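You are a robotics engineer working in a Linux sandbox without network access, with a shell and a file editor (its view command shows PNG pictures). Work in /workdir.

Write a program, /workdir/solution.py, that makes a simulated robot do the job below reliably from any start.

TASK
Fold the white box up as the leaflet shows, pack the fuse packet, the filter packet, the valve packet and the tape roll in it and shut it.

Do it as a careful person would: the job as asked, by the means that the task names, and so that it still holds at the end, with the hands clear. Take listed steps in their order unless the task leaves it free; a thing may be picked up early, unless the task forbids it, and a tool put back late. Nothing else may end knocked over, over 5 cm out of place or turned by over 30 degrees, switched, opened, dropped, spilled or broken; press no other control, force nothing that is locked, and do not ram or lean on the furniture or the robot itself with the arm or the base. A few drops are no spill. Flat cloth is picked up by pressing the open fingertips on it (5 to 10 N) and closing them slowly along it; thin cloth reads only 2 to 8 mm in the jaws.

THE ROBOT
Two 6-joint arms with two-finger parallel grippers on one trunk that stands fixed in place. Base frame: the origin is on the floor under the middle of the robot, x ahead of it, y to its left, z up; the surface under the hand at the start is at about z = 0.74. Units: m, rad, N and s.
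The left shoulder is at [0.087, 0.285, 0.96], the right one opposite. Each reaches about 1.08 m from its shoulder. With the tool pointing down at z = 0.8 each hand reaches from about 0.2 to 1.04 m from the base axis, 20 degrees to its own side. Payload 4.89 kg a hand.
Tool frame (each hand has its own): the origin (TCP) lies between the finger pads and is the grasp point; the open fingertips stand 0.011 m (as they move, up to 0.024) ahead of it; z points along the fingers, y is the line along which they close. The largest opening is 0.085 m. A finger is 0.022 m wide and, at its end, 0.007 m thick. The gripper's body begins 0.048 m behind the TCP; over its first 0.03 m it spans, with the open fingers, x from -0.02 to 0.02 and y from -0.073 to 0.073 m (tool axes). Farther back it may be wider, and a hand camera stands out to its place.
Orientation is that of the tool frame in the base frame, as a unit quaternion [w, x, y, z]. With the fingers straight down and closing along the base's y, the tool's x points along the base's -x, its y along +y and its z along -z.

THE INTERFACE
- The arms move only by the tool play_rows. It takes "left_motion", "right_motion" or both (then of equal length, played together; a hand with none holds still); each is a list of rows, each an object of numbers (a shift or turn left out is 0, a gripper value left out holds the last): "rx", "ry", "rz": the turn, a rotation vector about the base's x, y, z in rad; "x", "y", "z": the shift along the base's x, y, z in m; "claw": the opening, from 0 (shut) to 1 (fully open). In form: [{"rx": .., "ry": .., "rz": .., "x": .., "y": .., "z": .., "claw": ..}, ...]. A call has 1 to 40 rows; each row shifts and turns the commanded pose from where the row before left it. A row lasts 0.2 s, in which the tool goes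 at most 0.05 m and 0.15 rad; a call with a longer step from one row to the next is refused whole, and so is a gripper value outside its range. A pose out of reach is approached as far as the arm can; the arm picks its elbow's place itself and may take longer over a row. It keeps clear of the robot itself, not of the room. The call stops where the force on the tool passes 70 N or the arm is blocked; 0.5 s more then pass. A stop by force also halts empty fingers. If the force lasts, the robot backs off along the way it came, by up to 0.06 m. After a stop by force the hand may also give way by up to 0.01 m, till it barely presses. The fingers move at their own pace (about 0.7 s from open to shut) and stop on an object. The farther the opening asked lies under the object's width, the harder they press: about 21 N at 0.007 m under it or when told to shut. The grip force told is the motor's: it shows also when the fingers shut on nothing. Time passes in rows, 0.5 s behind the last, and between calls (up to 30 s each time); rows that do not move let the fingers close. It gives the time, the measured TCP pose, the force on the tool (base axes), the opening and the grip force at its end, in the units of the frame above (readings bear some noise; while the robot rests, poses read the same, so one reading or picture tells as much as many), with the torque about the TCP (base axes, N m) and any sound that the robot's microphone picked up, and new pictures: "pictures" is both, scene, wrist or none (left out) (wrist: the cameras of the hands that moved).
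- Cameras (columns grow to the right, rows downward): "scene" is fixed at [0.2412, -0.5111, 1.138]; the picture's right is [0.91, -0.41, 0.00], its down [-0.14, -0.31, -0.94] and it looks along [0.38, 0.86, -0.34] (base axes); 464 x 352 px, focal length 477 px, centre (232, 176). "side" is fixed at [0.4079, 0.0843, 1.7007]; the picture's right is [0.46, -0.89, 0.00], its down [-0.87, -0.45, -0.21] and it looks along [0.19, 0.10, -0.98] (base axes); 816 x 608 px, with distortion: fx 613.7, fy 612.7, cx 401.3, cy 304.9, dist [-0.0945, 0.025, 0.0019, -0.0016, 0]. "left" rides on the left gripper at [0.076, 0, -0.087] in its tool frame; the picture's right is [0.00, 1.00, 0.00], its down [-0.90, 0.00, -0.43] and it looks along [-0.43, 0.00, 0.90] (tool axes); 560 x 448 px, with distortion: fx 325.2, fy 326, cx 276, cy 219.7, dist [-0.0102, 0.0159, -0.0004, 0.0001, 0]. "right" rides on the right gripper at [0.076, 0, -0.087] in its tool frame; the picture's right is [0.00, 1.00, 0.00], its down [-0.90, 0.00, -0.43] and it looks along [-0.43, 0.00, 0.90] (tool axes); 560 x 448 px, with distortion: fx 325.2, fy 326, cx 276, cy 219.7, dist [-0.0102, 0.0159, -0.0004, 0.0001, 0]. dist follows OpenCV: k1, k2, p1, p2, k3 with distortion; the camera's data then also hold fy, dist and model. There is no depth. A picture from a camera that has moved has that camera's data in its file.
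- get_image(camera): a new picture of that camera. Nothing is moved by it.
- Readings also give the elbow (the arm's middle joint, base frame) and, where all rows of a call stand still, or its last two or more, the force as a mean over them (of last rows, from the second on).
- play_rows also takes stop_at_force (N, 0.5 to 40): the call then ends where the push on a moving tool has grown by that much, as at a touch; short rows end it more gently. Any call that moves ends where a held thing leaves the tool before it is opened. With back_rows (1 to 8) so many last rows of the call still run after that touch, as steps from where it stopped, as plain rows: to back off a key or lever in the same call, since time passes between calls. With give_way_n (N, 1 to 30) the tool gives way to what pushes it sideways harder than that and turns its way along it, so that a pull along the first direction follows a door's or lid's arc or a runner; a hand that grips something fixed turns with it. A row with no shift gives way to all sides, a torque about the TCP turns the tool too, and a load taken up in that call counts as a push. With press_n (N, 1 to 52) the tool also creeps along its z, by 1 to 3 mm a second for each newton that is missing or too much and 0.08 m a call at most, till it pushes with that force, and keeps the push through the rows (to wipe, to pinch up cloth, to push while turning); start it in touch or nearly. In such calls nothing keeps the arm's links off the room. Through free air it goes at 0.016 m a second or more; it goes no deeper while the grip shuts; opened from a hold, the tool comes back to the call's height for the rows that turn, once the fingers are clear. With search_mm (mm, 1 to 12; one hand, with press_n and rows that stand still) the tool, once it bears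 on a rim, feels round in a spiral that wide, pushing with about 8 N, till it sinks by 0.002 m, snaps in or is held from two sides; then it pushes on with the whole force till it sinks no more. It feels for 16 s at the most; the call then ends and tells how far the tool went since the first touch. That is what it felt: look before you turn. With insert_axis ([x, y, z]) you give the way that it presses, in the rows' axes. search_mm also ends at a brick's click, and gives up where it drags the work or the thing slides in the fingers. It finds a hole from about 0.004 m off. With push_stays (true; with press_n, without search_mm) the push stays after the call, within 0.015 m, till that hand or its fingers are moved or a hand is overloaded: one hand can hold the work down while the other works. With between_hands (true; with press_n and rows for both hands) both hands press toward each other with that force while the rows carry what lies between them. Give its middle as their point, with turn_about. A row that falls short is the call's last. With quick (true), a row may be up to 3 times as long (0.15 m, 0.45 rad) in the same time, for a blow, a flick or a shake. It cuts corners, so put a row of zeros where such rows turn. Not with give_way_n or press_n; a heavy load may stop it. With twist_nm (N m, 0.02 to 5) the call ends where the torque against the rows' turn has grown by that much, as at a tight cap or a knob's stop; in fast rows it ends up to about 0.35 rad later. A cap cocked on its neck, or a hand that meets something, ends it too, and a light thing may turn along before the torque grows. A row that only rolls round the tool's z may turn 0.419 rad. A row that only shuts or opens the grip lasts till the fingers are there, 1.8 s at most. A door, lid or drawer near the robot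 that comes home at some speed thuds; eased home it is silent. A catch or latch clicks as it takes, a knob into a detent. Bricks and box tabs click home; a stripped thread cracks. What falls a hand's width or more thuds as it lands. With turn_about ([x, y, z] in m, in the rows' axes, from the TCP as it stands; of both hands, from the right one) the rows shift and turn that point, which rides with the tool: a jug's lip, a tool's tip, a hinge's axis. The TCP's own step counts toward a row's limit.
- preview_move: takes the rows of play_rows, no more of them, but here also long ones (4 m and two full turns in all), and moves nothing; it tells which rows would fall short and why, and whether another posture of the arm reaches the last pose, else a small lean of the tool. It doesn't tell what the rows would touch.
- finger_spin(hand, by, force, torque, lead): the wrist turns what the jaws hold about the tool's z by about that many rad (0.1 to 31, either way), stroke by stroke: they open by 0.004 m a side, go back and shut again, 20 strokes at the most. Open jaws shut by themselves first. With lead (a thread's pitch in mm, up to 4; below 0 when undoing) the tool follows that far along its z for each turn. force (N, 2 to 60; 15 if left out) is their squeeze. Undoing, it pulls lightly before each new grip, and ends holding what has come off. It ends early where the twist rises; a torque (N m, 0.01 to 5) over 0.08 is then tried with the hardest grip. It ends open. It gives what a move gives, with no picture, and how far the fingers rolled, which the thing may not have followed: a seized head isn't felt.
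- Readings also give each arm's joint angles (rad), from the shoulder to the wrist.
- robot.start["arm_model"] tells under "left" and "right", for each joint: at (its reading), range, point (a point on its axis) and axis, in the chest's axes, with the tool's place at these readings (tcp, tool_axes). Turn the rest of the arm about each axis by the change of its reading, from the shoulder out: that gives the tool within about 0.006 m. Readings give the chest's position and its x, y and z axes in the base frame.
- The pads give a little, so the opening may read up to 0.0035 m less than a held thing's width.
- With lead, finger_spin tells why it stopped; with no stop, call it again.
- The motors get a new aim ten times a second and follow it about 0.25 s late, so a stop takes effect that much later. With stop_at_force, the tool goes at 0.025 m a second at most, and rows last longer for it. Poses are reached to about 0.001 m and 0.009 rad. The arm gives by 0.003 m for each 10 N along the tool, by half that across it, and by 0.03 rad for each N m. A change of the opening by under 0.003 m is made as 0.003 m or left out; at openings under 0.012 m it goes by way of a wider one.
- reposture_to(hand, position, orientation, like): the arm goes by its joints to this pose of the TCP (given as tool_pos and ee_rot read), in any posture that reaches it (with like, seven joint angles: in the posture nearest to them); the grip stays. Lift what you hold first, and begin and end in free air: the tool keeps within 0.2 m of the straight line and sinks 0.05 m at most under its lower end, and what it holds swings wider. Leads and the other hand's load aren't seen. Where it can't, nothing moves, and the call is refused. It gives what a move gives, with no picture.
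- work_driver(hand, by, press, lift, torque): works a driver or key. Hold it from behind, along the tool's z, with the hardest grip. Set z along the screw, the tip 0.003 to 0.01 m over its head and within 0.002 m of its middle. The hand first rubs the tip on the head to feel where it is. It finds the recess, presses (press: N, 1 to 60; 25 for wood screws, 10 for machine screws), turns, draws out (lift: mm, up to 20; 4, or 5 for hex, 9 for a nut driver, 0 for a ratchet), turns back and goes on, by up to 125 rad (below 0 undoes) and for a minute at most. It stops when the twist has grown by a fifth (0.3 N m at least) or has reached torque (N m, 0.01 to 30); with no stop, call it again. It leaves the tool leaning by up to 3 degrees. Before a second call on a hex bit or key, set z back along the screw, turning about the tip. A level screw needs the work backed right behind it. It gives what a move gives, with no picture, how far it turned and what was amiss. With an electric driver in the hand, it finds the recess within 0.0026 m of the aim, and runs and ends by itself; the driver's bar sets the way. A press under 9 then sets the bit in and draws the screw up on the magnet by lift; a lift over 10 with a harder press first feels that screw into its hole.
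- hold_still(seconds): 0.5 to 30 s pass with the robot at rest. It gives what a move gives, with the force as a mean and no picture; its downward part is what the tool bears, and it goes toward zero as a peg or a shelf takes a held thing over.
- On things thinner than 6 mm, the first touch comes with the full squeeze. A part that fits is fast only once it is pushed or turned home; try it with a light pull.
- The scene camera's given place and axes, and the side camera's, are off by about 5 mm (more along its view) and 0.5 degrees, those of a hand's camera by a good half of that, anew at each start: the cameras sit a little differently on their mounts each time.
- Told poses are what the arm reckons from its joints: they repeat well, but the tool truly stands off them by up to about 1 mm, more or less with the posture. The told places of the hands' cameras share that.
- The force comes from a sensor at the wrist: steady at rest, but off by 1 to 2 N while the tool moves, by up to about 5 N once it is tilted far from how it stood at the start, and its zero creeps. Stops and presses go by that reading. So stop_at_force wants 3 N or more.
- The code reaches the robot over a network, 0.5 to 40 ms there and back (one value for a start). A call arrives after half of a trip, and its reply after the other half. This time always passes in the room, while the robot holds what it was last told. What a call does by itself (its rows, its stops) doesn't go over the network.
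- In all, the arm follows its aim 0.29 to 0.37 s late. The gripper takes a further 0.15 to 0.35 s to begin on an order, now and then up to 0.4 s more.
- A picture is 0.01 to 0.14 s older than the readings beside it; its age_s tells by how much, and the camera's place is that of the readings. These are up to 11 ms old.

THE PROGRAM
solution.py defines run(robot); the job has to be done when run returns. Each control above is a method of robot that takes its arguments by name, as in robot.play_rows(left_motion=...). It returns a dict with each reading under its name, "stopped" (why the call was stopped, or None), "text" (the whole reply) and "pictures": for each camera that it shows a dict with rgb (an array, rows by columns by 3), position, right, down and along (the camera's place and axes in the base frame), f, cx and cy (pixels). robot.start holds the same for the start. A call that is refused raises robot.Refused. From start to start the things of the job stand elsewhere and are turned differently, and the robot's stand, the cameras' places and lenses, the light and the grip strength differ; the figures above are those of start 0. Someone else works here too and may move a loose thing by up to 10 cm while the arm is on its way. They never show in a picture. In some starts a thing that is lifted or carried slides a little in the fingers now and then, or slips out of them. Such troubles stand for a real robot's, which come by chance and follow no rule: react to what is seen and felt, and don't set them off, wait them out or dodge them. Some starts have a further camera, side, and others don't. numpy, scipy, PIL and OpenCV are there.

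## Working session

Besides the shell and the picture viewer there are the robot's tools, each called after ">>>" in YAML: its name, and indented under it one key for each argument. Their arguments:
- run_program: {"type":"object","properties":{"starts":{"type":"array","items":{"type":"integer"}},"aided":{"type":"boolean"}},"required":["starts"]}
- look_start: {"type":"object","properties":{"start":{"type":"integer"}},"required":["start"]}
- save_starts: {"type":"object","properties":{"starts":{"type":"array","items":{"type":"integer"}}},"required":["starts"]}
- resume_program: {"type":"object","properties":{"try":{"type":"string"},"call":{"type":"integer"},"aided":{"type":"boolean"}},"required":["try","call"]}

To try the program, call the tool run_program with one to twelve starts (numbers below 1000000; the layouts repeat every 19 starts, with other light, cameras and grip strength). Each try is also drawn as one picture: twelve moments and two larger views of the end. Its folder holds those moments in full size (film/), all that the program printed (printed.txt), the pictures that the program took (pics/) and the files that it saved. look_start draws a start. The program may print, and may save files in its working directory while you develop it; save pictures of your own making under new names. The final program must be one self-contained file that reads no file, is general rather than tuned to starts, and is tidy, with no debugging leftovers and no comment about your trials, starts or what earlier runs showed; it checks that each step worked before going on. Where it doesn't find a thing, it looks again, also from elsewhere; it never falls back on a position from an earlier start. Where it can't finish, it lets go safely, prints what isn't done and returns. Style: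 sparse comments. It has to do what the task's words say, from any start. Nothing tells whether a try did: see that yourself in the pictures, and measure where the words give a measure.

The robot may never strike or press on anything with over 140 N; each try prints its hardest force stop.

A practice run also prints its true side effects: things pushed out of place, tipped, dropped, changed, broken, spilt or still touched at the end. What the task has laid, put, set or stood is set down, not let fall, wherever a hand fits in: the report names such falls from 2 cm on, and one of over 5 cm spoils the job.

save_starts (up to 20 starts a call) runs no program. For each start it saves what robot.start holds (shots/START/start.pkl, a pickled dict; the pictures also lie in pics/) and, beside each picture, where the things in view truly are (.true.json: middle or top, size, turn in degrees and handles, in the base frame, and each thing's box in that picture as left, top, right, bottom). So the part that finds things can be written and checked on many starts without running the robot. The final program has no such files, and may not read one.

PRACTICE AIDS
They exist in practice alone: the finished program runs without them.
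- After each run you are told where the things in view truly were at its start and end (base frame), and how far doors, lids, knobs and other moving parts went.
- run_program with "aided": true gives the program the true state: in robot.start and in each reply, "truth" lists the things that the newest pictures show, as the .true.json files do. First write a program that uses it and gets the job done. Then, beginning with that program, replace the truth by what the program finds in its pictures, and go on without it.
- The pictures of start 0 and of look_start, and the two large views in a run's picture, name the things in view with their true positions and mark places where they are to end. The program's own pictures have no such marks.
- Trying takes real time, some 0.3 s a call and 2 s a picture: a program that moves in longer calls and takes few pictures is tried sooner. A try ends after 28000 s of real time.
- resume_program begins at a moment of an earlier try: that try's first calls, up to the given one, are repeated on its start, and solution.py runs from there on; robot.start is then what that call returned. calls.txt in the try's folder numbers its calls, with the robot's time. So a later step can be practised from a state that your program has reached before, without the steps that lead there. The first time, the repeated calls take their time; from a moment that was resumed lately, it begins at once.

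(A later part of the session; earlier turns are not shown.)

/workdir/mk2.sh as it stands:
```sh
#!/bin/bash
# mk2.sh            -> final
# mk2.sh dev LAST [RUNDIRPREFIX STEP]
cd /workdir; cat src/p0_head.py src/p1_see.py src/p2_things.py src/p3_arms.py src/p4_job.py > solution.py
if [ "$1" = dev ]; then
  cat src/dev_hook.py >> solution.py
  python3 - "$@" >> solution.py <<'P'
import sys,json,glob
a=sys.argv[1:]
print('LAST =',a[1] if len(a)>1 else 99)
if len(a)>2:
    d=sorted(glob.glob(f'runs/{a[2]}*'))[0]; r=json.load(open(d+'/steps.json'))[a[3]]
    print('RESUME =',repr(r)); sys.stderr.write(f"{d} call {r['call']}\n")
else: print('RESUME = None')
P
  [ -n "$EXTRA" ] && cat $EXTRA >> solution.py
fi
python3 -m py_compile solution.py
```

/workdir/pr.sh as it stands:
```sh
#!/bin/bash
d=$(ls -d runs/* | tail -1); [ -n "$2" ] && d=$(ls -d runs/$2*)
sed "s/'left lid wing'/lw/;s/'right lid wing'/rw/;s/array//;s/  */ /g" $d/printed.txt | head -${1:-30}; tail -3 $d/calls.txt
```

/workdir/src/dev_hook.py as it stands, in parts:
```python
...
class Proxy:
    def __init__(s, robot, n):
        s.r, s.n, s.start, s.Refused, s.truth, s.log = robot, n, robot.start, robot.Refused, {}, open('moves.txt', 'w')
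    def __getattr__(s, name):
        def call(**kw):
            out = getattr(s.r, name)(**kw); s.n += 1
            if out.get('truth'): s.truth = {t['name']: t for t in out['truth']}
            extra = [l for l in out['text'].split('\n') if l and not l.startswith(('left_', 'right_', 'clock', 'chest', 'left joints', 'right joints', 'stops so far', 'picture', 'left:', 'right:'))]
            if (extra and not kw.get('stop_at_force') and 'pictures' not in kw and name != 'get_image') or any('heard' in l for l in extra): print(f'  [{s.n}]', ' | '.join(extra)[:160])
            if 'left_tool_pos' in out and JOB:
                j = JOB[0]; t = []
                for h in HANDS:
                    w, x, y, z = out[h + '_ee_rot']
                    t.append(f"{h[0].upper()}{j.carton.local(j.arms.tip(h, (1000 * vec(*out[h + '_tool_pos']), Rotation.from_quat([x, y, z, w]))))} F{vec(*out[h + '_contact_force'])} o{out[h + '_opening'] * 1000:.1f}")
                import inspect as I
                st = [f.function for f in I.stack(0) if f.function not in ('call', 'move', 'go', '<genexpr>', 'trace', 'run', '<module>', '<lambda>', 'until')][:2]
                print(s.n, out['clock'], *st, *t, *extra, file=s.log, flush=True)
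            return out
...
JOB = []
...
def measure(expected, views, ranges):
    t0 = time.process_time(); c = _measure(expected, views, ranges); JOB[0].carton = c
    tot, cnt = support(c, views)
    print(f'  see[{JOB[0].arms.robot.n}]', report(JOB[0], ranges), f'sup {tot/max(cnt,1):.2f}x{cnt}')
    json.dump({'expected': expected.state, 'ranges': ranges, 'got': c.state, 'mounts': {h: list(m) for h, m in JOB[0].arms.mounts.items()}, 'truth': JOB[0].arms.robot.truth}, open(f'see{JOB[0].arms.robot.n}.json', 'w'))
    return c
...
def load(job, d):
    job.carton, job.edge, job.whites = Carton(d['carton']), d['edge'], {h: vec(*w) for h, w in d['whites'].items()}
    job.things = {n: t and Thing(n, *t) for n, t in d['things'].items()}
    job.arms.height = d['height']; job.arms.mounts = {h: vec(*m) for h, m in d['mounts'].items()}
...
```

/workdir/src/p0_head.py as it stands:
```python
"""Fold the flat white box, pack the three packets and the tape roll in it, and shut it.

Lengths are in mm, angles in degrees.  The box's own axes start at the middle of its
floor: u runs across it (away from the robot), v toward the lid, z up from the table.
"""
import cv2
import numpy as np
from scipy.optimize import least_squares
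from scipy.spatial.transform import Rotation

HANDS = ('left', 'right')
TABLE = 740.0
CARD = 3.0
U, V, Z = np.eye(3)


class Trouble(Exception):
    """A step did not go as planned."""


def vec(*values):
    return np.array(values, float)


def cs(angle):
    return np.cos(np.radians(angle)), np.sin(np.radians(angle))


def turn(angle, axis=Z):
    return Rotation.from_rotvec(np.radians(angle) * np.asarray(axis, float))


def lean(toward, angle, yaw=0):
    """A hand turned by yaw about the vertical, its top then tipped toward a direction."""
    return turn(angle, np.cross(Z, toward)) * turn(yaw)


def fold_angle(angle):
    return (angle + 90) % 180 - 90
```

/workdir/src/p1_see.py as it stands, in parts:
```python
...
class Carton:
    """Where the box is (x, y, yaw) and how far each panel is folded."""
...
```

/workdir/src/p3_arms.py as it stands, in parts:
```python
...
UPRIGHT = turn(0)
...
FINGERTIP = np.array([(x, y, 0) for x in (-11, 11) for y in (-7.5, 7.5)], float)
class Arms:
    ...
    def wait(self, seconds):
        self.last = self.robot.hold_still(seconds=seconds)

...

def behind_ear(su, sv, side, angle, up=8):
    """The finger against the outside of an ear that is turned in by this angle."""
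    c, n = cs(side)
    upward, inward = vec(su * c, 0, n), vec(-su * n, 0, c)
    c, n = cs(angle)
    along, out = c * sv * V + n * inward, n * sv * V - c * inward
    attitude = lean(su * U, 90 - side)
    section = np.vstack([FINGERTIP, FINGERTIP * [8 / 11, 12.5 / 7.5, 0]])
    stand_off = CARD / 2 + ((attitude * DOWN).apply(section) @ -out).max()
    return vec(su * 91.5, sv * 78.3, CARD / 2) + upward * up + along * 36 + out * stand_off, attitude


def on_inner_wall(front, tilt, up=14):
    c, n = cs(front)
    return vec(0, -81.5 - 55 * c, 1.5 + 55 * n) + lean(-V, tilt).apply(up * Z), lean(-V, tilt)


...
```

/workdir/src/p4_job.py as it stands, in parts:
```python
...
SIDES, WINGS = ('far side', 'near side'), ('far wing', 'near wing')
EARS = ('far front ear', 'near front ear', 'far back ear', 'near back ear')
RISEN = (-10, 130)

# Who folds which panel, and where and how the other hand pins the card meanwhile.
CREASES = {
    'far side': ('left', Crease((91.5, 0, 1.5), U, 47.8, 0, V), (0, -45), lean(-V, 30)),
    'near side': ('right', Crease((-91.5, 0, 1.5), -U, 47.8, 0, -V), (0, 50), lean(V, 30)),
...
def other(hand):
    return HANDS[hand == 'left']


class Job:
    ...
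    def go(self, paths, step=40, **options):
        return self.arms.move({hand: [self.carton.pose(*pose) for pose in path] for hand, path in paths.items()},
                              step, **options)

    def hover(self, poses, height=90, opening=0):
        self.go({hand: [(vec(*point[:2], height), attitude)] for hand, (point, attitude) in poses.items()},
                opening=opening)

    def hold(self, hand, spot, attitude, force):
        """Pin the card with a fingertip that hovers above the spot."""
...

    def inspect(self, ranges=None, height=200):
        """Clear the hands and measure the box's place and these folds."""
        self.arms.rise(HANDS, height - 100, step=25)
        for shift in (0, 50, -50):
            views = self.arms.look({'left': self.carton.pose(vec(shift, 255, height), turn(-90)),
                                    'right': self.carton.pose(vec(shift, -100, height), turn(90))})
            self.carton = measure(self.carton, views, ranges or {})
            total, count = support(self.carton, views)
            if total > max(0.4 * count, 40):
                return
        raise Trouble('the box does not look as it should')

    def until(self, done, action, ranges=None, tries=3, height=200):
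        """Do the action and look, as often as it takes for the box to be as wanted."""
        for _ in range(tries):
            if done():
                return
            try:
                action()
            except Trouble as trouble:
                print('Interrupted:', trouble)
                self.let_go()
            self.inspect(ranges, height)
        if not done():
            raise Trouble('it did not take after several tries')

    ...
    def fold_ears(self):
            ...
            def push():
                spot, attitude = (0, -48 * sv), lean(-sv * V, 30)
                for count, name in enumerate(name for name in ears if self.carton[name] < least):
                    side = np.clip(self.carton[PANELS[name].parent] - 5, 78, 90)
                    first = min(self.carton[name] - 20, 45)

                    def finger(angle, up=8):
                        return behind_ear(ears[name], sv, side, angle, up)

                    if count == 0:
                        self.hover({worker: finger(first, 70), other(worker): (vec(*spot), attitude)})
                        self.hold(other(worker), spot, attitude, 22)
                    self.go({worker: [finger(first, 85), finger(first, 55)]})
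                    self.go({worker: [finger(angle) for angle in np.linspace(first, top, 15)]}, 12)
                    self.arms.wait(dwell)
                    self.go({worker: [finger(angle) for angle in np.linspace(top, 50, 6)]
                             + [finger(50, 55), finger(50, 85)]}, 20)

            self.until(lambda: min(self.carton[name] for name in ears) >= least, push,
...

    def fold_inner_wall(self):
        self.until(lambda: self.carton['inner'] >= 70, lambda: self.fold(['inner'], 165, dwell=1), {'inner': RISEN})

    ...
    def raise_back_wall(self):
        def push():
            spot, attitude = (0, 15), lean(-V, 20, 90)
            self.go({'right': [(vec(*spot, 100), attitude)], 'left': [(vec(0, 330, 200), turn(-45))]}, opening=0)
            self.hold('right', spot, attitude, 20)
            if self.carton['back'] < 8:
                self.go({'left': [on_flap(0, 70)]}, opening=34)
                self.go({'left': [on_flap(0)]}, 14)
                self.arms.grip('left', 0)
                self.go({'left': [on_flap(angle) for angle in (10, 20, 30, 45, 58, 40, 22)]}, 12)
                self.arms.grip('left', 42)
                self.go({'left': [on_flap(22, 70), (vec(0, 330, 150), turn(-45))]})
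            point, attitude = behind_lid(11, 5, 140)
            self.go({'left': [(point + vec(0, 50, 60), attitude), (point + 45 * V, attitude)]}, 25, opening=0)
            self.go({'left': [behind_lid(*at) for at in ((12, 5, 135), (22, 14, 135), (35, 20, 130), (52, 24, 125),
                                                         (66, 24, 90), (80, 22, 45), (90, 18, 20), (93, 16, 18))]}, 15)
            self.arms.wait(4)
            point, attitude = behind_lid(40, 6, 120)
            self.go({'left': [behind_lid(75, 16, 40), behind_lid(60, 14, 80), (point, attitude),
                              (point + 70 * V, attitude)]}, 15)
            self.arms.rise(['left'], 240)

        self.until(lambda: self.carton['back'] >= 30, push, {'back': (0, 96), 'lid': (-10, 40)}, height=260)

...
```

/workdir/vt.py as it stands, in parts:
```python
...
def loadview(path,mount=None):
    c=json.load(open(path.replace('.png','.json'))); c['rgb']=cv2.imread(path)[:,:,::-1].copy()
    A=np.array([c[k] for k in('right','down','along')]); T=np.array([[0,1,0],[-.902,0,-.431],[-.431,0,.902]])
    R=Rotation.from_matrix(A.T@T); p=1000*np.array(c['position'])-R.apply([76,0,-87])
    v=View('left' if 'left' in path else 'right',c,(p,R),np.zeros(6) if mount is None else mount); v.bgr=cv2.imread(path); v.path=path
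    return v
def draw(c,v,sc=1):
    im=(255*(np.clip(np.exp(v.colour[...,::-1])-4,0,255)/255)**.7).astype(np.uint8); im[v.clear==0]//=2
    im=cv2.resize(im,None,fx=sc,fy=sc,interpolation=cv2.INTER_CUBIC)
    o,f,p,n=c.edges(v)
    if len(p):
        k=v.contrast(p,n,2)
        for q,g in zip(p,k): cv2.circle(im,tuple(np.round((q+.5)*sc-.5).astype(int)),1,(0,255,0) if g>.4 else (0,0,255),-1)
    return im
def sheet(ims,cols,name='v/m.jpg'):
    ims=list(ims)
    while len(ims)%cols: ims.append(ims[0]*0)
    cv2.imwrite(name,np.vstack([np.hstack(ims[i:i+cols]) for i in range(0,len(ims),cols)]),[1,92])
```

>>> run_program:
  starts: [0]
  aided: true

```text
start 0: the program ran to its end; ended at 191 s after 81 calls; force stops 0; side effects: none; picture: runs/045_start0/film.png
truly, at the start (base frame, m): white box middle [0.522, 0.152, 0.741], turned 6.0 degrees; fuse packet middle [0.692, 0.445, 0.748], turned 167.0 degrees; white box inside top [0.522, 0.154, 0.743], turned 6.0 degrees; filter packet middle [0.735, 0.221, 0.749], turned -12.0 degrees; valve packet middle [0.734, 0.082, 0.749], turned -7.0 degrees; tape roll middle [0.668, -0.051, 0.748], turned -104.0 degrees; white box inner wall middle [0.538, -0.007, 0.741], turned to 0.0 degrees (shut 90.0, open 0.0); white box wall top middle [0.535, 0.02, 0.741], turned to -0.0 degrees (shut 90.0, open 0.0); white box lid middle [0.502, 0.357, 0.741], turned to 0.0 degrees (shut 90.0, open 0.0); white box front wall middle [0.532, 0.047, 0.741], turned to -0.0 degrees (shut 90.0, open 0.0); white box lid flap middle [0.493, 0.453, 0.741], turned to 0.0 degrees (shut 90.0, open 0.0); white box right lid wing middle [0.607, 0.371, 0.741], turned to 0.0 degrees (shut 90.0, open 0.0); white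 box back wall middle [0.512, 0.257, 0.741], turned to -0.0 degrees (shut 90.0, open 0.0); white box left lid wing middle [0.397, 0.35, 0.741], turned to 0.0 degrees (shut 90.0, open 0.0); white box right front ear middle [0.647, 0.056, 0.741], turned to -0.0 degrees (shut 90.0, open 0.0); white box left front ear middle [0.417, 0.034, 0.741], turned to -0.0 degrees (shut 90.0, open 0.0)
truly, at the end (base frame, m): white box middle [0.441, 0.02, 0.742], turned 1.0 degrees; fuse packet middle [0.358, -0.346, 0.748], turned 180.0 degrees; white box inside top [0.441, 0.022, 0.743], turned 1.0 degrees; filter packet middle [0.438, -0.346, 0.749], turned 0.0 degrees; valve packet middle [0.358, -0.272, 0.749], turned 0.0 degrees; tape roll middle [0.438, -0.27, 0.748], turned -104.0 degrees; white box left front ear middle [0.339, -0.087, 0.765], turned to -23.4 degrees (shut 90.0, open 0.0); white box front wall middle [0.442, -0.086, 0.742], turned to 0.0 degrees (shut 90.0, open 0.0); white box wall top middle [0.443, -0.113, 0.742], turned to 0.0 degrees (shut 90.0, open 0.0); white box right front ear middle [0.546, -0.083, 0.766], turned to -24.6 degrees (shut 90.0, open 0.0); white box lid middle [0.438, 0.226, 0.741], turned to 0.0 degrees (shut 90.0, open 0.0); white box lid flap middle [0.437, 0.322, 0.742], turned to 0.0 degrees (shut 90.0, open 0.0); white box inner wall middle [0.443, -0.14, 0.742], turned to 0.0 degrees (shut 90.0, open 0.0); white box left side middle [0.349, 0.019, 0.766], turned to 89.8 degrees (shut 90.0, open 0.0); white box right side middle [0.532, 0.021, 0.766], turned to 90.2 degrees (shut 90.0, open 0.0); white box right lid wing middle [0.544, 0.231, 0.742], turned to 0.0 degrees (shut 90.0, open 0.0)
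truly, parts that move: white box inner wall turns from 90 (shut) to 0 (open) degrees: 0 at the start, 0 to 0 on the way, 0 at the end; white box wall top turns from 90 (shut) to 0 (open) degrees: -0 at the start, -0 to -0 on the way, 0 at the end; white box lid turns from 90 (shut) to 0 (open) degrees: 0 at the start, 0 to 0.1 on the way, 0 at the end; white box front wall turns from 90 (shut) to 0 (open) degrees: -0 at the start, -0 to 0.1 on the way, 0 at the end; white box lid flap turns from 90 (shut) to 0 (open) degrees: 0 at the start, 0 to 0.1 on the way, 0 at the end; white box right lid wing turns from 90 (shut) to 0 (open) degrees: 0 at the start, 0 to 0 on the way, 0 at the end; white box back wall turns from 90 (shut) to 0 (open) degrees: -0 at the start, -0 to 0.2 on the way, -0 at the end; white box left lid wing turns from 90 (shut) to 0 (open) degrees: 0 at the start, 0 to 0 on the way, 0 at the end
#0 survey [0] t=0
   (522.6,152.5,5.7) true(522,152,6) edge 290.0 {'l': 0.0, 'r': 0.0}
#1 clear_goods [4] t=10
#2 square_blank [51] t=107
  see[72] (439.3,20.2,-0.1) true(439,20,0) sup 0.78x548
   (439.3,20.2,-0.1) true(439,20,0) edge 290.0 {'l': np.float64(0.0), 'r': np.float64(0.1)}
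#3 fold_sides [72] t=159
  see[81] (441.0,20.3,0.7) true(441,20,1) fs=90/90 ffe=-25/-25 fbe=-26 ns=89/90 nfe=-24/-23 nbe=-21 sup 0.86x661
```

```bash
cd /workdir && ./mk2.sh dev 99 045 4
```

```text
runs/045_start0 call 81
```

>>> resume_program:
  try: "runs/045_start0"
  call: 81
  aided: true

```text
start 0: the program ran to its end; ended at 321 s after 48 calls; force stops 0; side effects: none; picture: runs/046_start0/film.png
truly, at the start (base frame, m): white box middle [0.522, 0.152, 0.741], turned 6.0 degrees; fuse packet middle [0.692, 0.445, 0.748], turned 167.0 degrees; white box inside top [0.522, 0.154, 0.743], turned 6.0 degrees; filter packet middle [0.735, 0.221, 0.749], turned -12.0 degrees; valve packet middle [0.734, 0.082, 0.749], turned -7.0 degrees; tape roll middle [0.668, -0.051, 0.748], turned -104.0 degrees; white box inner wall middle [0.538, -0.007, 0.741], turned to 0.0 degrees (shut 90.0, open 0.0); white box wall top middle [0.535, 0.02, 0.741], turned to -0.0 degrees (shut 90.0, open 0.0); white box lid middle [0.502, 0.357, 0.741], turned to 0.0 degrees (shut 90.0, open 0.0); white box front wall middle [0.532, 0.047, 0.741], turned to -0.0 degrees (shut 90.0, open 0.0); white box lid flap middle [0.493, 0.453, 0.741], turned to 0.0 degrees (shut 90.0, open 0.0); white box right lid wing middle [0.607, 0.371, 0.741], turned to 0.0 degrees (shut 90.0, open 0.0); white box back wall middle [0.512, 0.257, 0.741], turned to -0.0 degrees (shut 90.0, open 0.0); white box left lid wing middle [0.397, 0.35, 0.741], turned to 0.0 degrees (shut 90.0, open 0.0); white box right front ear middle [0.647, 0.056, 0.741], turned to -0.0 degrees (shut 90.0, open 0.0); white box left front ear middle [0.417, 0.034, 0.741], turned to -0.0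 degrees (shut 90.0, open 0.0)
truly, at the end (base frame, m): white box middle [0.44, 0.019, 0.741], turned 1.0 degrees; fuse packet middle [0.358, -0.346, 0.748], turned 180.0 degrees; white box inside top [0.44, 0.02, 0.743], turned 1.0 degrees; filter packet middle [0.438, -0.346, 0.749], turned 0.0 degrees; valve packet middle [0.358, -0.272, 0.749], turned 0.0 degrees; tape roll middle [0.438, -0.27, 0.748], turned -104.0 degrees; white box right front ear middle [0.509, -0.062, 0.771], turned to 83.0 degrees (shut 90.0, open 0.0); white box left front ear middle [0.373, -0.063, 0.771], turned to 85.3 degrees (shut 90.0, open 0.0); white box front wall middle [0.442, -0.087, 0.742], turned to 0.1 degrees (shut 90.0, open 0.0); white box wall top middle [0.442, -0.115, 0.742], turned to -0.0 degrees (shut 90.0, open 0.0); white box lid flap middle [0.437, 0.321, 0.741], turned to 0.0 degrees (shut 90.0, open 0.0); white box lid middle [0.438, 0.225, 0.741], turned to -0.0 degrees (shut 90.0, open 0.0); white box inner wall middle [0.442, -0.142, 0.742], turned to -0.0 degrees (shut 90.0, open 0.0); white box right side middle [0.537, 0.02, 0.765], turned to 77.8 degrees (shut 90.0, open 0.0); white box left side middle [0.344, 0.017, 0.765], turned to 78.0 degrees (shut 90.0, open 0.0); white box left lid wing middle [0.332, 0.227, 0.742], turned to 0.0 degrees (shut 90.0, open 0.0)
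truly, parts that move: white box inner wall turns from 90 (shut) to 0 (open) degrees: 0 at the start, 0 to 0 on the way, -0 at the end; white box wall top turns from 90 (shut) to 0 (open) degrees: -0 at the start, -0 to -0 on the way, -0 at the end; white box lid turns from 90 (shut) to 0 (open) degrees: 0 at the start, -0.1 to 0.1 on the way, -0 at the end; white box front wall turns from 90 (shut) to 0 (open) degrees: -0 at the start, -0 to 0.1 on the way, 0.1 at the end; white box lid flap turns from 90 (shut) to 0 (open) degrees: 0 at the start, 0 to 0.1 on the way, 0 at the end; white box right lid wing turns from 90 (shut) to 0 (open) degrees: 0 at the start, 0 to 0 on the way, 0 at the end; white box back wall turns from 90 (shut) to 0 (open) degrees: -0 at the start, -0 to 0.2 on the way, 0 at the end; white box left lid wing turns from 90 (shut) to 0 (open) degrees: 0 at the start, 0 to 0 on the way, 0 at the end
#4 fold_ears [81] t=191
  see[95] (440.7,20.8,0.7) true(441,21,1) fs=83/83 ffe=84/83 ns=81/82 nfe=86/85 sup 0.93x545
  see[109] (440.5,20.4,0.8) true(441,20,1) fs=78/78 fbe=92 ns=78/78 nbe=4 sup 0.91x516
  see[119] (440.2,19.3,0.7) true(440,19,1) fs=78/78 fbe=93 ns=77/78 nbe=4 sup 0.90x513
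  see[129] (440.1,18.8,0.7) true(440,19,1) fs=78/78 fbe=92 ns=77/78 nbe=3 sup 0.91x484
STOPPED it did not take after several tries
```

```bash
cd /workdir && cat > see.py <<'E'
# see.py RUN CALL [scale] : draw the measured model on the views of that call
from vt import *
def get(run,call):
    d=sorted(glob.glob(f'runs/{run}*'))[0]; j=json.load(open(f'{d}/see{call}.json'))
    fs=[f for f in sorted(glob.glob(d+'/pics/*.png')) if int(f.split('/')[-1].split('_')[0])==int(call) and ('left' in f or 'right' in f)]
    return j,[loadview(f,np.array(j['mounts']['left' if 'left' in f else 'right'])) for f in fs]
if __name__=='__main__':
    ims=[]
    for call in sys.argv[2].split(','):
        j,vs=get(sys.argv[1],call); ims+=[draw(Carton(j['got']),v,float(sys.argv[3]) if len(sys.argv)>3 else 1.4) for v in vs]
    sheet(ims,2)
E
ls runs/046_start0/pics | head -20; python3 see.py 046 109
```

```text
109_left.json
109_left.png
109_right.json
109_right.png
126_left.json
126_left.png
126_right.json
126_right.png
143_left.json
143_left.png
143_right.json
143_right.png
155_left.json
155_left.png
155_right.json
155_right.png
166_left.json
166_left.png
166_right.json
166_right.png
```

```bash
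cd /workdir && python3 - <<'E'
p='src/dev_hook.py'; s=open(p).read()
s=s.replace("""'truth': JOB[0].arms.robot.truth}""","""'truth': JOB[0].arms.robot.truth, 'shot': JOB[0].arms.robot.shots}""")
s=s.replace("""s.n += 1
""","""s.n += 1
            s.shots += bool(out.get('pictures'))
""").replace("""    def __init__(s, robot, n):
""","""    shots = 0
    def __init__(s, robot, n):
""")
open(p,'w').write(s)
p='see.py'; s=open(p).read()
s=s.replace("""    fs=[f for f in sorted(glob.glob(d+'/pics/*.png')) if int(f.split('/')[-1].split('_')[0])==int(call) and""","""    num=lambda f:int(f.split('/')[-1].split('_')[0]); al=sorted(glob.glob(d+'/pics/*.png')); ns=sorted(set(map(num,al)))
    k=j.get('shot',2)
    fs=[f for f in al if num(f)==ns[k] and""")
open(p,'w').write(s)
E
ls runs/046_start0/pics | wc -l;  ls runs/045_start0/pics/*.png | tr '\n' ' ' | sed 's/runs.045_start0.pics.//g'; python3 see.py 046 109
```

```text
20
000_left.png 000_right.png 000_scene.png 000_side.png 002_left.png 002_right.png 003_left.png 003_right.png 005_left.png 005_right.png 008_right.png 025_left.png 040_left.png 055_left.png 072_left.png 072_right.png 083_left.png 083_right.png 084_left.png 084_right.png 086_left.png 086_right.png 096_left.png 096_right.png 108_left.png 108_right.png 
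```

View /workdir/v/m.jpg

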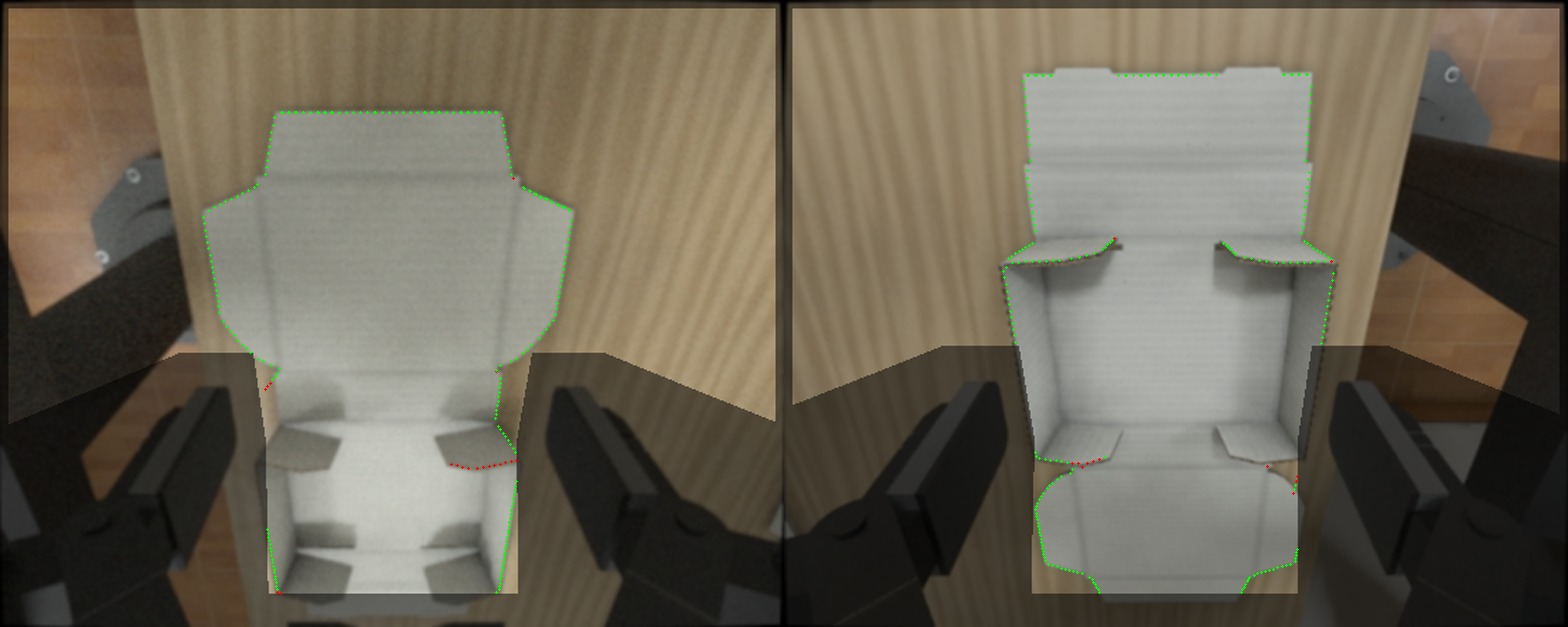

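```bash
cd /workdir && python3 - <<'E'
p='src/p3_arms.py'; s=open(p).read()
a=s.index('def behind_ear'); b=s.index('def on_inner_wall')
s=s[:a]+'''def behind_ear(su, sv, angle, up=9):
    """The upright finger against the outside of an ear that is turned in by this angle."""
    c, n = cs(angle)
    along, out = vec(-su * n, sv * c, 0), vec(su * c, sv * n, 0)
    section = np.vstack([FINGERTIP, FINGERTIP * [8 / 11, 12.5 / 7.5, 0]])
    return vec(su * 91.5, sv * 78.3, up) + along * 36 + out * (CARD / 2 + (section @ out).max()), UPRIGHT


'''+s[b:]
open(p,'w').write(s)
p='src/p4_job.py'; s=open(p).read()
a=s.index("                for count, name in enumerate(name for name in ears"); b=s.index("    def fold_inner_wall")
s=s[:a]+'''                for count, name in enumerate(name for name in ears if self.carton[name] < least):
                    first = min(self.carton[name] - 28, 45)
                    finger = partial(behind_ear, ears[name], sv)
                    if count == 0:
                        self.hover({worker: finger(first), other(worker): (vec(*spot), attitude)})
                        self.hold(other(worker), spot, attitude, 22)
                    self.go({worker: [finger(first, 90), finger(first, 60)]})
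                    self.go({worker: [finger(angle) for angle in np.linspace(first, top, 15)]}, 12)
                    self.arms.wait(dwell)
                    self.go({worker: [finger(angle) for angle in np.linspace(top, 50, 6)] + [finger(50, 90)]}, 20)

            self.until(lambda: min(self.carton[name] for name in ears) >= least, push,
                       {**dict.fromkeys(SIDES, (60, 105)), **dict.fromkeys(ears, (-60, 120))},
                       stations=OVER_BACK if end == 'back' else OVER_ALL)

'''+s[b:]
s=s.replace('''RISEN = (-10, 130)
''','''RISEN = (-10, 130)

# Where the two hands look from: each one's v, and their height.
OVER_ALL, OVER_BACK, OVER_LID = (255, -100, 200), (110, -190, 200), (255, -100, 260)
''')
s=s.replace('''    def inspect(self, ranges=None, height=200):
        """Clear the hands and measure the box's place and these folds."""
''','''    def inspect(self, ranges=None, stations=OVER_ALL):
        """Clear the hands and measure the box's place and these folds."""
        left, right, height = stations
''').replace("vec(shift, 255, height)","vec(shift, left, height)").replace("vec(shift, -100, height)","vec(shift, right, height)")
s=s.replace("tries=3, height=200)","tries=3, stations=OVER_ALL)").replace("self.inspect(ranges, height)","self.inspect(ranges, stations)").replace("height=260","stations=OVER_LID")
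open(p,'w').write(s)
p='src/p0_head.py'; s=open(p).read()
s=s.replace('import cv2\n','from functools import partial\n\nimport cv2\n'); open(p,'w').write(s)
E
./mk2.sh dev 99 045 4
```

```text
runs/045_start0 call 81
```

>>> resume_program:
  try: "runs/045_start0"
  call: 81
  aided: true

```text
start 0: the program ran to its end; ended at 671 s after 209 calls; force stops 2, the hardest at 85 N; side effects: none; picture: runs/047_start0/film.png
truly, at the start (base frame, m): white box middle [0.522, 0.152, 0.741], turned 6.0 degrees; fuse packet middle [0.692, 0.445, 0.748], turned 167.0 degrees; white box inside top [0.522, 0.154, 0.743], turned 6.0 degrees; filter packet middle [0.735, 0.221, 0.749], turned -12.0 degrees; valve packet middle [0.734, 0.082, 0.749], turned -7.0 degrees; tape roll middle [0.668, -0.051, 0.748], turned -104.0 degrees; white box inner wall middle [0.538, -0.007, 0.741], turned to 0.0 degrees (shut 90.0, open 0.0); white box wall top middle [0.535, 0.02, 0.741], turned to -0.0 degrees (shut 90.0, open 0.0); white box lid middle [0.502, 0.357, 0.741], turned to 0.0 degrees (shut 90.0, open 0.0); white box front wall middle [0.532, 0.047, 0.741], turned to -0.0 degrees (shut 90.0, open 0.0); white box lid flap middle [0.493, 0.453, 0.741], turned to 0.0 degrees (shut 90.0, open 0.0); white box right lid wing middle [0.607, 0.371, 0.741], turned to 0.0 degrees (shut 90.0, open 0.0); white box back wall middle [0.512, 0.257, 0.741], turned to -0.0 degrees (shut 90.0, open 0.0); white box left lid wing middle [0.397, 0.35, 0.741], turned to 0.0 degrees (shut 90.0, open 0.0); white box right front ear middle [0.647, 0.056, 0.741], turned to -0.0 degrees (shut 90.0, open 0.0); white box left front ear middle [0.417, 0.034, 0.741],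 turned to -0.0 degrees (shut 90.0, open 0.0)
truly, at the end (base frame, m): white box middle [0.444, -0.066, 0.741], turned 0.0 degrees; fuse packet middle [0.408, -0.03, 0.751], turned -90.0 degrees; white box inside top [0.444, -0.064, 0.743], turned 0.0 degrees; filter packet middle [0.474, -0.026, 0.752], turned 89.0 degrees; valve packet middle [0.408, -0.094, 0.752], turned 89.0 degrees; tape roll middle [0.474, -0.095, 0.751], turned -16.0 degrees; white box lid flap middle [0.444, -0.007, 0.943], turned to 18.5 degrees (shut 90.0, open 0.0); white box wall top middle [0.444, -0.145, 0.79], turned to 78.5 degrees (shut 90.0, open 0.0); white box lid middle [0.444, 0.024, 0.853], turned to 53.4 degrees (shut 90.0, open 0.0); white box left lid wing middle [0.358, 0.006, 0.851], turned to 94.4 degrees (shut 90.0, open 0.0); white box right lid wing middle [0.529, 0.006, 0.851], turned to 95.5 degrees (shut 90.0, open 0.0); white box inner wall middle [0.444, -0.141, 0.767], turned to 100.5 degrees (shut 90.0, open 0.0); white box front wall middle [0.444, -0.148, 0.766], turned to 89.5 degrees (shut 90.0, open 0.0); white box left front ear middle [0.382, -0.145, 0.765], turned to 89.6 degrees (shut 90.0, open 0.0); white box right front ear middle [0.506, -0.145, 0.765], turned to 89.6 degrees (shut 90.0, open 0.0); white box left side middle [0.353, -0.066, 0.766], turned to 91.6 degrees (shut 90.0, open 0.0)
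truly, parts that move: white box inner wall turns from 90 (shut) to 0 (open) degrees: 0 at the start, 0 to 150.6 on the way, 100.5 at the end; white box wall top turns from 90 (shut) to 0 (open) degrees: -0 at the start, -0 to 80.8 on the way, 78.5 at the end; white box lid turns from 90 (shut) to 0 (open) degrees: 0 at the start, -0.2 to 88.2 on the way, 53.4 at the end; white box front wall turns from 90 (shut) to 0 (open) degrees: -0 at the start, -0 to 90.6 on the way, 89.5 at the end; white box lid flap turns from 90 (shut) to 0 (open) degrees: 0 at the start, -4.1 to 98 on the way, 18.5 at the end; white box right lid wing turns from 90 (shut) to 0 (open) degrees: 0 at the start, 0 to 161.6 on the way, 95.5 at the end; white box back wall turns from 90 (shut) to 0 (open) degrees: -0 at the start, -1 to 90.9 on the way, 58.8 at the end; white box left lid wing turns from 90 (shut) to 0 (open) degrees: 0 at the start, 0 to 159.9 on the way, 94.4 at the end
#4 fold_ears [81] t=191
  see[95] (440.5,22.0,0.2) true(441,22,0) fs=87/87 ffe=85/85 ns=86/87 nfe=83/83 sup 0.92x580
  see[109] (440.8,21.6,0.2) true(441,22,0) fs=86 fbe=88/91 ns=85/85 nbe=92/94 sup 0.84x423
#5 fold_inner_wall [109] t=266
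  see[121] (439.6,24.3,0.3) true(440,24,0) inn=79/82 sup 0.81x548
#6 lock_front_wall [121] t=299
  [138] stopped in row 5 (right hand): the held thing left the tool; the commanded pose is now the measured one
  [151] heard: click, click
  see[156] (437.2,-49.1,-0.5) true(439,-50,0) fro=86/90 nfe=83/90 sup 0.76x488
#7 crease_lid [156] t=364
  see[165] (438.0,-49.4,-0.2) true(441,-50,0) fw=94/96 nfe=83/90 nw=95/94 sup 0.68x489
  see[176] (437.1,-52.9,-0.2) true(440,-54,0) fla=49/49 nfe=83/90 sup 0.72x460
#8 raise_back_wall [176] t=422
  see[193] (437.1,-53.6,-0.3) true(440,-55,0) bac=45 lid=-3/3 nfe=83/90 sup 0.63x549
#9 pack [193] t=468
  [212] stopped in row 20 (right hand): the held thing left the tool; the commanded pose is now the measured one
Interrupted: stopped in row 20 (right hand): the held thing left the tool; the commanded pose is now the measured one
  see[249] (438.0,-53.5,-0.0) true(440,-55,0) bac=43 lid=1/3 nfe=83/90 sup 0.63x549
#10 shut [249] t=583
  see[275] (444.5,-57.2,0.2) true(441,-59,0) bac=66 lid=35/51 fla=49/18 nfe=83/90 sup 0.36x361
  see[276] (438.2,-57.4,-0.1) true(441,-59,0) bac=50 lid=35/51 fla=49/18 nfe=83/90 sup 0.63x274
  [280] stopped in row 20 (left hand): the force on the tool passed its limit at 85 N (the readings are from after the stop); the commanded pose is now the measured one
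Interrupted: stopped in row 20 (left hand): the force on the tool passed its limit at 85 N (the readings are from after the stop); the commanded pose is now the measured one
  see[283] (438.7,-61.4,-0.2) true(443,-63,0) bac=53 lid=47/53 fla=49/18 ns=85/92 nfe=83/90 sup 0.51x350
  [287] stopped in row 19 (left hand): the force on the tool passed its limit at 84 N (the readings are from after the stop); the commanded pose is now the measured one
Interrupted: stopped in row 19 (left hand): the force on the tool passed its limit at 84 N (the readings are from after the stop); the commanded pose is now the measured one
  see[290] (439.8,-64.8,0.0) true(444,-66,0) bac=53 lid=47/53 fla=49/18 ns=85/92 nfe=83/90 sup 0.51x350
STOPPED it did not take after several tries
```

```bash
cd /workdir && sed -n '/^250 /,/^276 /p' runs/047_start0/moves.txt | sed 's/  */ /g;s/tuck_lid shut//' | cut -c1-150; python3 see.py 047 156,249,276 1.1
```

```text
250 586.2  L[ 0.3 299.3 240.3] F[-1.5 0.3 -0.8] o0.0 R[ -0.1 -71.3 99.2] F[0.8 0.6 3.2] o0.0
251 588.0  L[ -0.2 299.4 113.3] F[-1.5 0.7 -0.8] o0.0 R[ -0.4 -70.7 62.3] F[0.6 0. 2.8] o0.0
252 589.6  L[ -0.8 299.3 113.3] F[-1.6 1.1 -0.7] o0.0 R[ -0.2 -70.8 58.3] F[-4.5 0.9 36. ] o0.0
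253 595.0  L[-0.8 48.5 78.1] F[-2.3 1.5 2.3] o0.0 R[ -0. -70.9 58.3] F[-4.2 0.5 35.5] o0.0
254 597.9  L[ 0.3 78.1 51.7] F[-3.9 5.6 29.2] o0.0 R[ 0.1 -70.8 58.2] F[-2.7 1.2 34.1] o0.0
255 599.3  L[ 0.5 78. 51.7] F[-4.2 5.5 29.9] o0.0 R[ -0.2 -71.1 60.9] F[0.4 0.2 2.7] o0.0
256 600.3  L[ 0.7 78.2 51.4] F[-3.4 6.7 28.5] o0.0 R[ -0.5 -140.6 70.2] F[0. 0.1 2.1] o0.0
257 602.0  L[ 1. 77.6 50.9] F[-3.6 5.5 26.1] o0.0 R[ -0.6 -140.3 70.3] F[0.3 0.5 2.6] o0.0
258 603.6  L[ 1.1 77.5 50.9] F[-2.7 3.3 25. ] o0.0 R[ -0.3 -94.2 101.4] F[ 0.4 -0.6 2.3] o0.0
259 604.8  L[ 1.2 77.2 50.9] F[-2.8 3.5 27.4] o0.0 R[ -0.7 -88.7 93.4] F[0.5 0. 2.5] o0.0
260 605.8  L[ 1.4 77.1 50.9] F[-2.9 3.5 27.7] o0.0 R[ -0.5 -85. 88. ] F[ 0.1 -1.4 2.9] o0.0
261 606.9  L[ 1.3 76.9 50.6] F[-2.5 2.6 26.5] o0.0 R[ -0.1 -79. 83.8] F[ 1.2 -1. 2.2] o0.0
262 607.9  L[ 1.3 76.9 50.5] F[-0.6 2.4 26.8] o0.0 R[ -0.2 -74.6 78.7] F[ 1. -0.9 3.1] o0.0
263 609.1  L[ 1.4 76.7 50.3] F[-1.6 4.8 25.6] o0.0 R[ -0.9 -76.1 69.1] F[ 0.5 -0.4 2.7] o0.0
264 610.3  L[ 1.7 76.1 50.2] F[-1.9 6.8 24.8] o0.0 R[ -0.5 -77.9 59.4] F[ 0.3 -0.1 4.4] o0.0
265 611.6  L[ 1.6 76.2 50.1] F[-0.7 7.7 27.2] o0.0 R[ 0. -79.9 56.8] F[-1.9 -0.7 19. ] o0.0
266 613.2  L[ 1.6 75.9 50.3] F[-1.1 6.8 27.8] o0.0 R[ -0.3 -104.2 55.9] F[0.3 1. 2.2] o0.0
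267 614.8  L[ 1.7 75.5 50.1] F[-1.1 5.7 27.5] o0.0 R[ -0.5 -50.3 100.5] F[-0.2 -0.1 1.5] o0.0
268 617.4  L[ 1.8 74.7 50.4] F[-2. 9.8 30.4] o0.0 R[ -0.7 -51. 63.3] F[-1.2 -0.8 5.1] o0.0
269 618.6  L[ 1.8 74.6 50.2] F[-1.2 8.7 29.4] o0.0 R[ -0.2 -50.8 59.7] F[-2.6 -0.3 20. ] o0.0
270 624.2 wait tuck_lid L[ 2. 74.3 50.2] F[ 0.3 5.4 26.5] o0.0 R[ -0.1 -51. 59.2] F[-1.9 -1. 18.5] o0.0
271 625.8  L[-1. 76.2 57.6] F[ 0.2 -0.5 0.1] o0.0 R[ -0.2 -50.8 59.2] F[-2.6 0.4 19.2] o0.0
272 627.6  L[-0.7 76.2 57.3] F[ 0.2 -0.6 0.2] o0.0 R[ -0.2 -51.1 70.3] F[-0.1 0.5 1.9] o0.0
273 629.2  L[ -0.2 170.7 160. ] F[ 0.1 -0.1 0.1] o0.0 R[ -0.5 -200.6 160. ] F[0.6 0.4 2.3] o0.0
274 633.8 wait tuck_lid L[ -0.6 170.9 160.1] F[ 0. -0.2 0.3] o0.0 R[ -0.4 -200.4 159.9] F[0.7 0.6 2.4] o0.0
275 635.8 look inspect L[ -0.6 255.9 260.2] F[-0.3 0.6 0.1] o85.1 R[ -0.2 -100.7 260.2] F[ 0. -0.3 -0.1] o85.1
276 639.0 look inspect L[ 49.8 254.5 260.1] F[ 0.3 -0.1 -0.1] o85.1 R[ 50. -99.9 259.7] F[-0.2 0.1 0.9] o85.1
```

View /workdir/v/m.jpg

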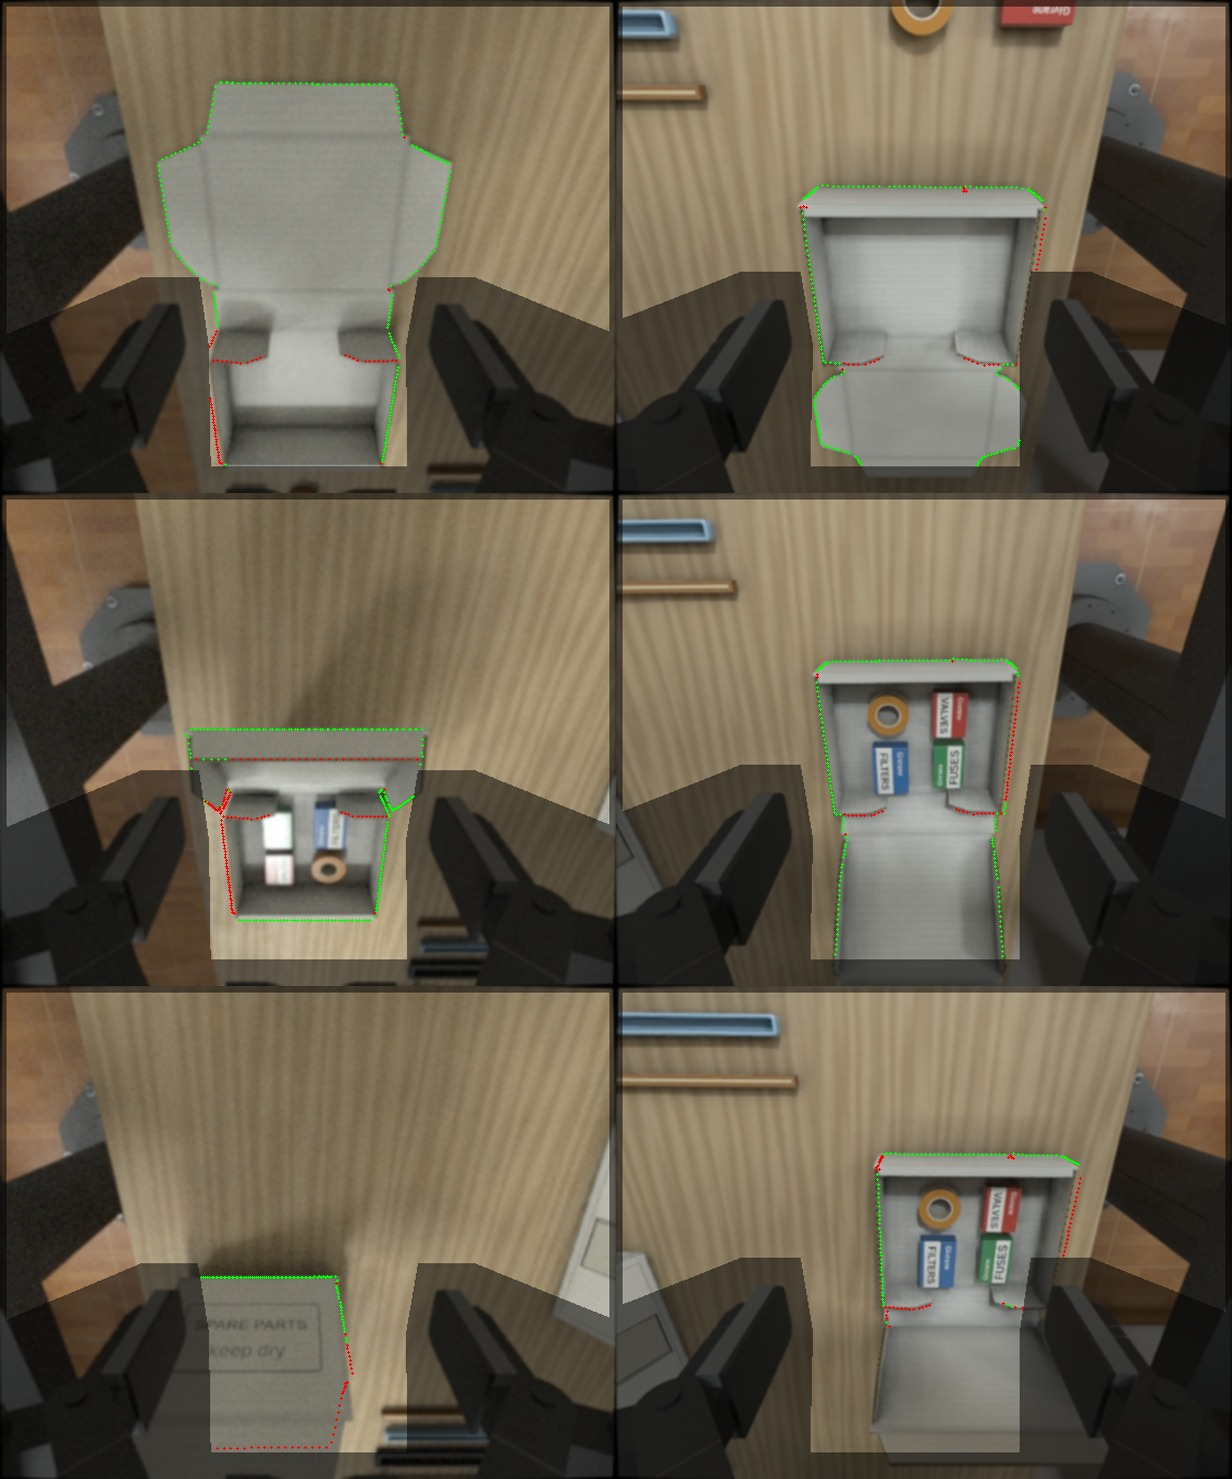

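```bash
cd /workdir && ./pr.sh 40 042 | cut -c1-170; ls runs/047_start0/film
```

```text
hold t=488.5 L tip[ 1.7 282.3 105.9] F[-1.1 1.1 -0.8] o0.0 R tip[ 0.6 -70.8 57.6] F[-5.6 1. 30.9] o0.0
 t=493.7 L tip[-0.7 47.6 77.8] F[-2. 1.1 2.5] o0.0 R tip[ 0.9 -70.7 57.6] F[-4.6 1.1 30.5] o0.0
 t=496.5 L tip[ 0.8 77.7 53.3] F[-5. 5.1 31.9] o0.0 R tip[ 0.9 -70.7 57.6] F[-2.9 2. 29.2] o0.0
 box (([1., 0., 1.]), 0.0, 0) {'back wall': 90.7, 'lid flap': 50.1, 'lid': 54.8}
68 t=500.7 L tip[ 1.4 77.1 51.8] F[-2.5 6.1 28.6] o0.0 R tip[ -0.3 -140. 70.5] F[1. 0.3 2.3] o0.0
 box (([ 1., -1., 1.]), 0.0, 0) {'back wall': 90.8, 'lid flap': 50.1, 'lid': 68.1}
(68, 50, 20) t=504.0 L tip[ 1.8 76.6 51.8] F[-2.2 0.5 28.2] o0.0 R tip[ 0.3 -88.3 93.5] F[ 0.6 -0.2 2.2] o0.0
 box (([ 1., -1., 1.]), 0.0, 0) {'lid flap': 50.1, 'back wall': 90.7, 'lid': 68.2}
(68, 70, 20) t=505.1 L tip[ 1.7 77. 51.9] F[-1.9 2.5 29.1] o0.0 R tip[ -0.2 -84.4 88.7] F[ 1. -2.7 3.3] o0.0
 box (([ 1., -1., 1.]), 0.0, 0) {'lid flap': 61.1, 'back wall': 90.0, 'lid': 69.8}
(68, 90, 20) t=506.1 L tip[ 1.7 77.9 51.7] F[-1.8 5.6 29.1] o0.0 R tip[ -0.2 -79.9 84. ] F[ 1.6 -5.2 3.7] o0.0
 box (([ 1., -1., 1.]), 0.0, 0) {'lid flap': 82.6, 'back wall': 88.9, 'lid': 71.2}
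(69, 106, 20) t=507.2 L tip[ 1.9 78. 51.6] F[-3. 7.2 28.3] o0.0 R tip[ 0. -75.8 79.5] F[-0.2 -7.4 4.5] o0.0
 box (([ 1., -1., 1.]), 0.0, 0) {'lid flap': 101.5, 'back wall': 88.8, 'lid': 72.2}
(73, 108, 20) t=508.4 L tip[ 2. 77.1 51.3] F[-3.2 7.4 28.6] o0.0 R tip[ 0. -77.2 69.5] F[ 1.6 -6.3 4.2] o0.0
 box (([ 1., -1., 1.]), 0.0, 0) {'lid flap': 106.1, 'back wall': 89.5, 'lid': 75.4}
(77, 107, 20) t=509.7 L tip[ 1.9 76.1 51. ] F[-0.4 7. 25.1] o0.0 R tip[ 0.1 -78.6 59. ] F[ 0.3 -6. 3.7] o0.0
 box (([ 2., -1., 1.]), 0.0, 0) {'lid flap': 109.9, 'back wall': 90.6, 'lid': 78.2}
(80, 104, 20) t=511.0 L tip[ 2.1 75.9 50.9] F[-0.4 9.5 27.5] o0.0 R tip[ 0.4 -80. 51.9] F[ 0.8 -4.3 2.8] o0.0
 box (([ 2., -1., 1.]), 0.0, 0) {'lid flap': 107.0, 'back wall': 90.7, 'lid': 80.9}
off t=512.6 L tip[ 2.1 75.3 50.8] F[-0.9 7.5 27.5] o0.0 R tip[ -0.7 -103.3 55.2] F[1.2 0.8 2.3] o0.0
 box (([ 2., -2., 1.]), 0.0, 0) {'lid flap': 96.2, 'back wall': 90.7, 'lid': 81.0}
 box (([ 2., -3., 1.]), 0.0, 0) {'back wall': 90.7, 'lid flap': 96.1, 'lid': 81.1}
 t=517.6 L tip[ 2.3 74.1 50.2] F[ 0.8 7.4 28.2] o0.0 R tip[ 0.1 -50.2 62.4] F[0.7 0. 2.8] o0.0
 box (([ 2., -3., 1.]), 0.0, 0) {'back wall': 90.7, 'lid flap': 91.8, 'lid': 88.4}
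 t=519.1 L tip[ 2.2 73.6 50.2] F[ 1.4 5.4 27.5] o0.0 R tip[ -0.2 -50.2 53.1] F[0.6 0.3 2.8] o0.0
 box (([ 2., -4., 1.]), 0.0, 0) {'back wall': 90.7, 'lid flap': 89.0, 'lid': 90.6}
 box (([ 0., -5., 1.]), 0.0, 0) {'lid flap': 85.3, 'back wall': 87.6, 'lid': 93.8}
 t=528.1 L tip[ 0. 75.8 57.3] F[ 0. -0.1 -0.9] o0.0 R tip[ 0.3 -50.2 69.6] F[1.2 0.7 1.7] o0.0
 box (([ 0., -5., 1.]), 0.0, 0) {'back wall': 87.6, 'lid flap': 85.3, 'lid': 93.8}
 box (([ 0., -5., 1.]), 0.0, 0) {'back wall': 87.6, 'lid flap': 85.3, 'lid': 93.8}
 box (([ 0., -5., 1.]), 0.0, 0) {'back wall': 87.6, 'lid flap': 85.3, 'lid': 93.8}
353 561.7 s hold_still
354 561.7 s get_image
355 561.8 s get_image
00_187s.png
01_208s.png
02_233s.png
03_275s.png
04_306s.png
05_340s.png
06_381s.png
07_425s.png
08_473s.png
09_554s.png
10_617s.png
11_671s.png
```

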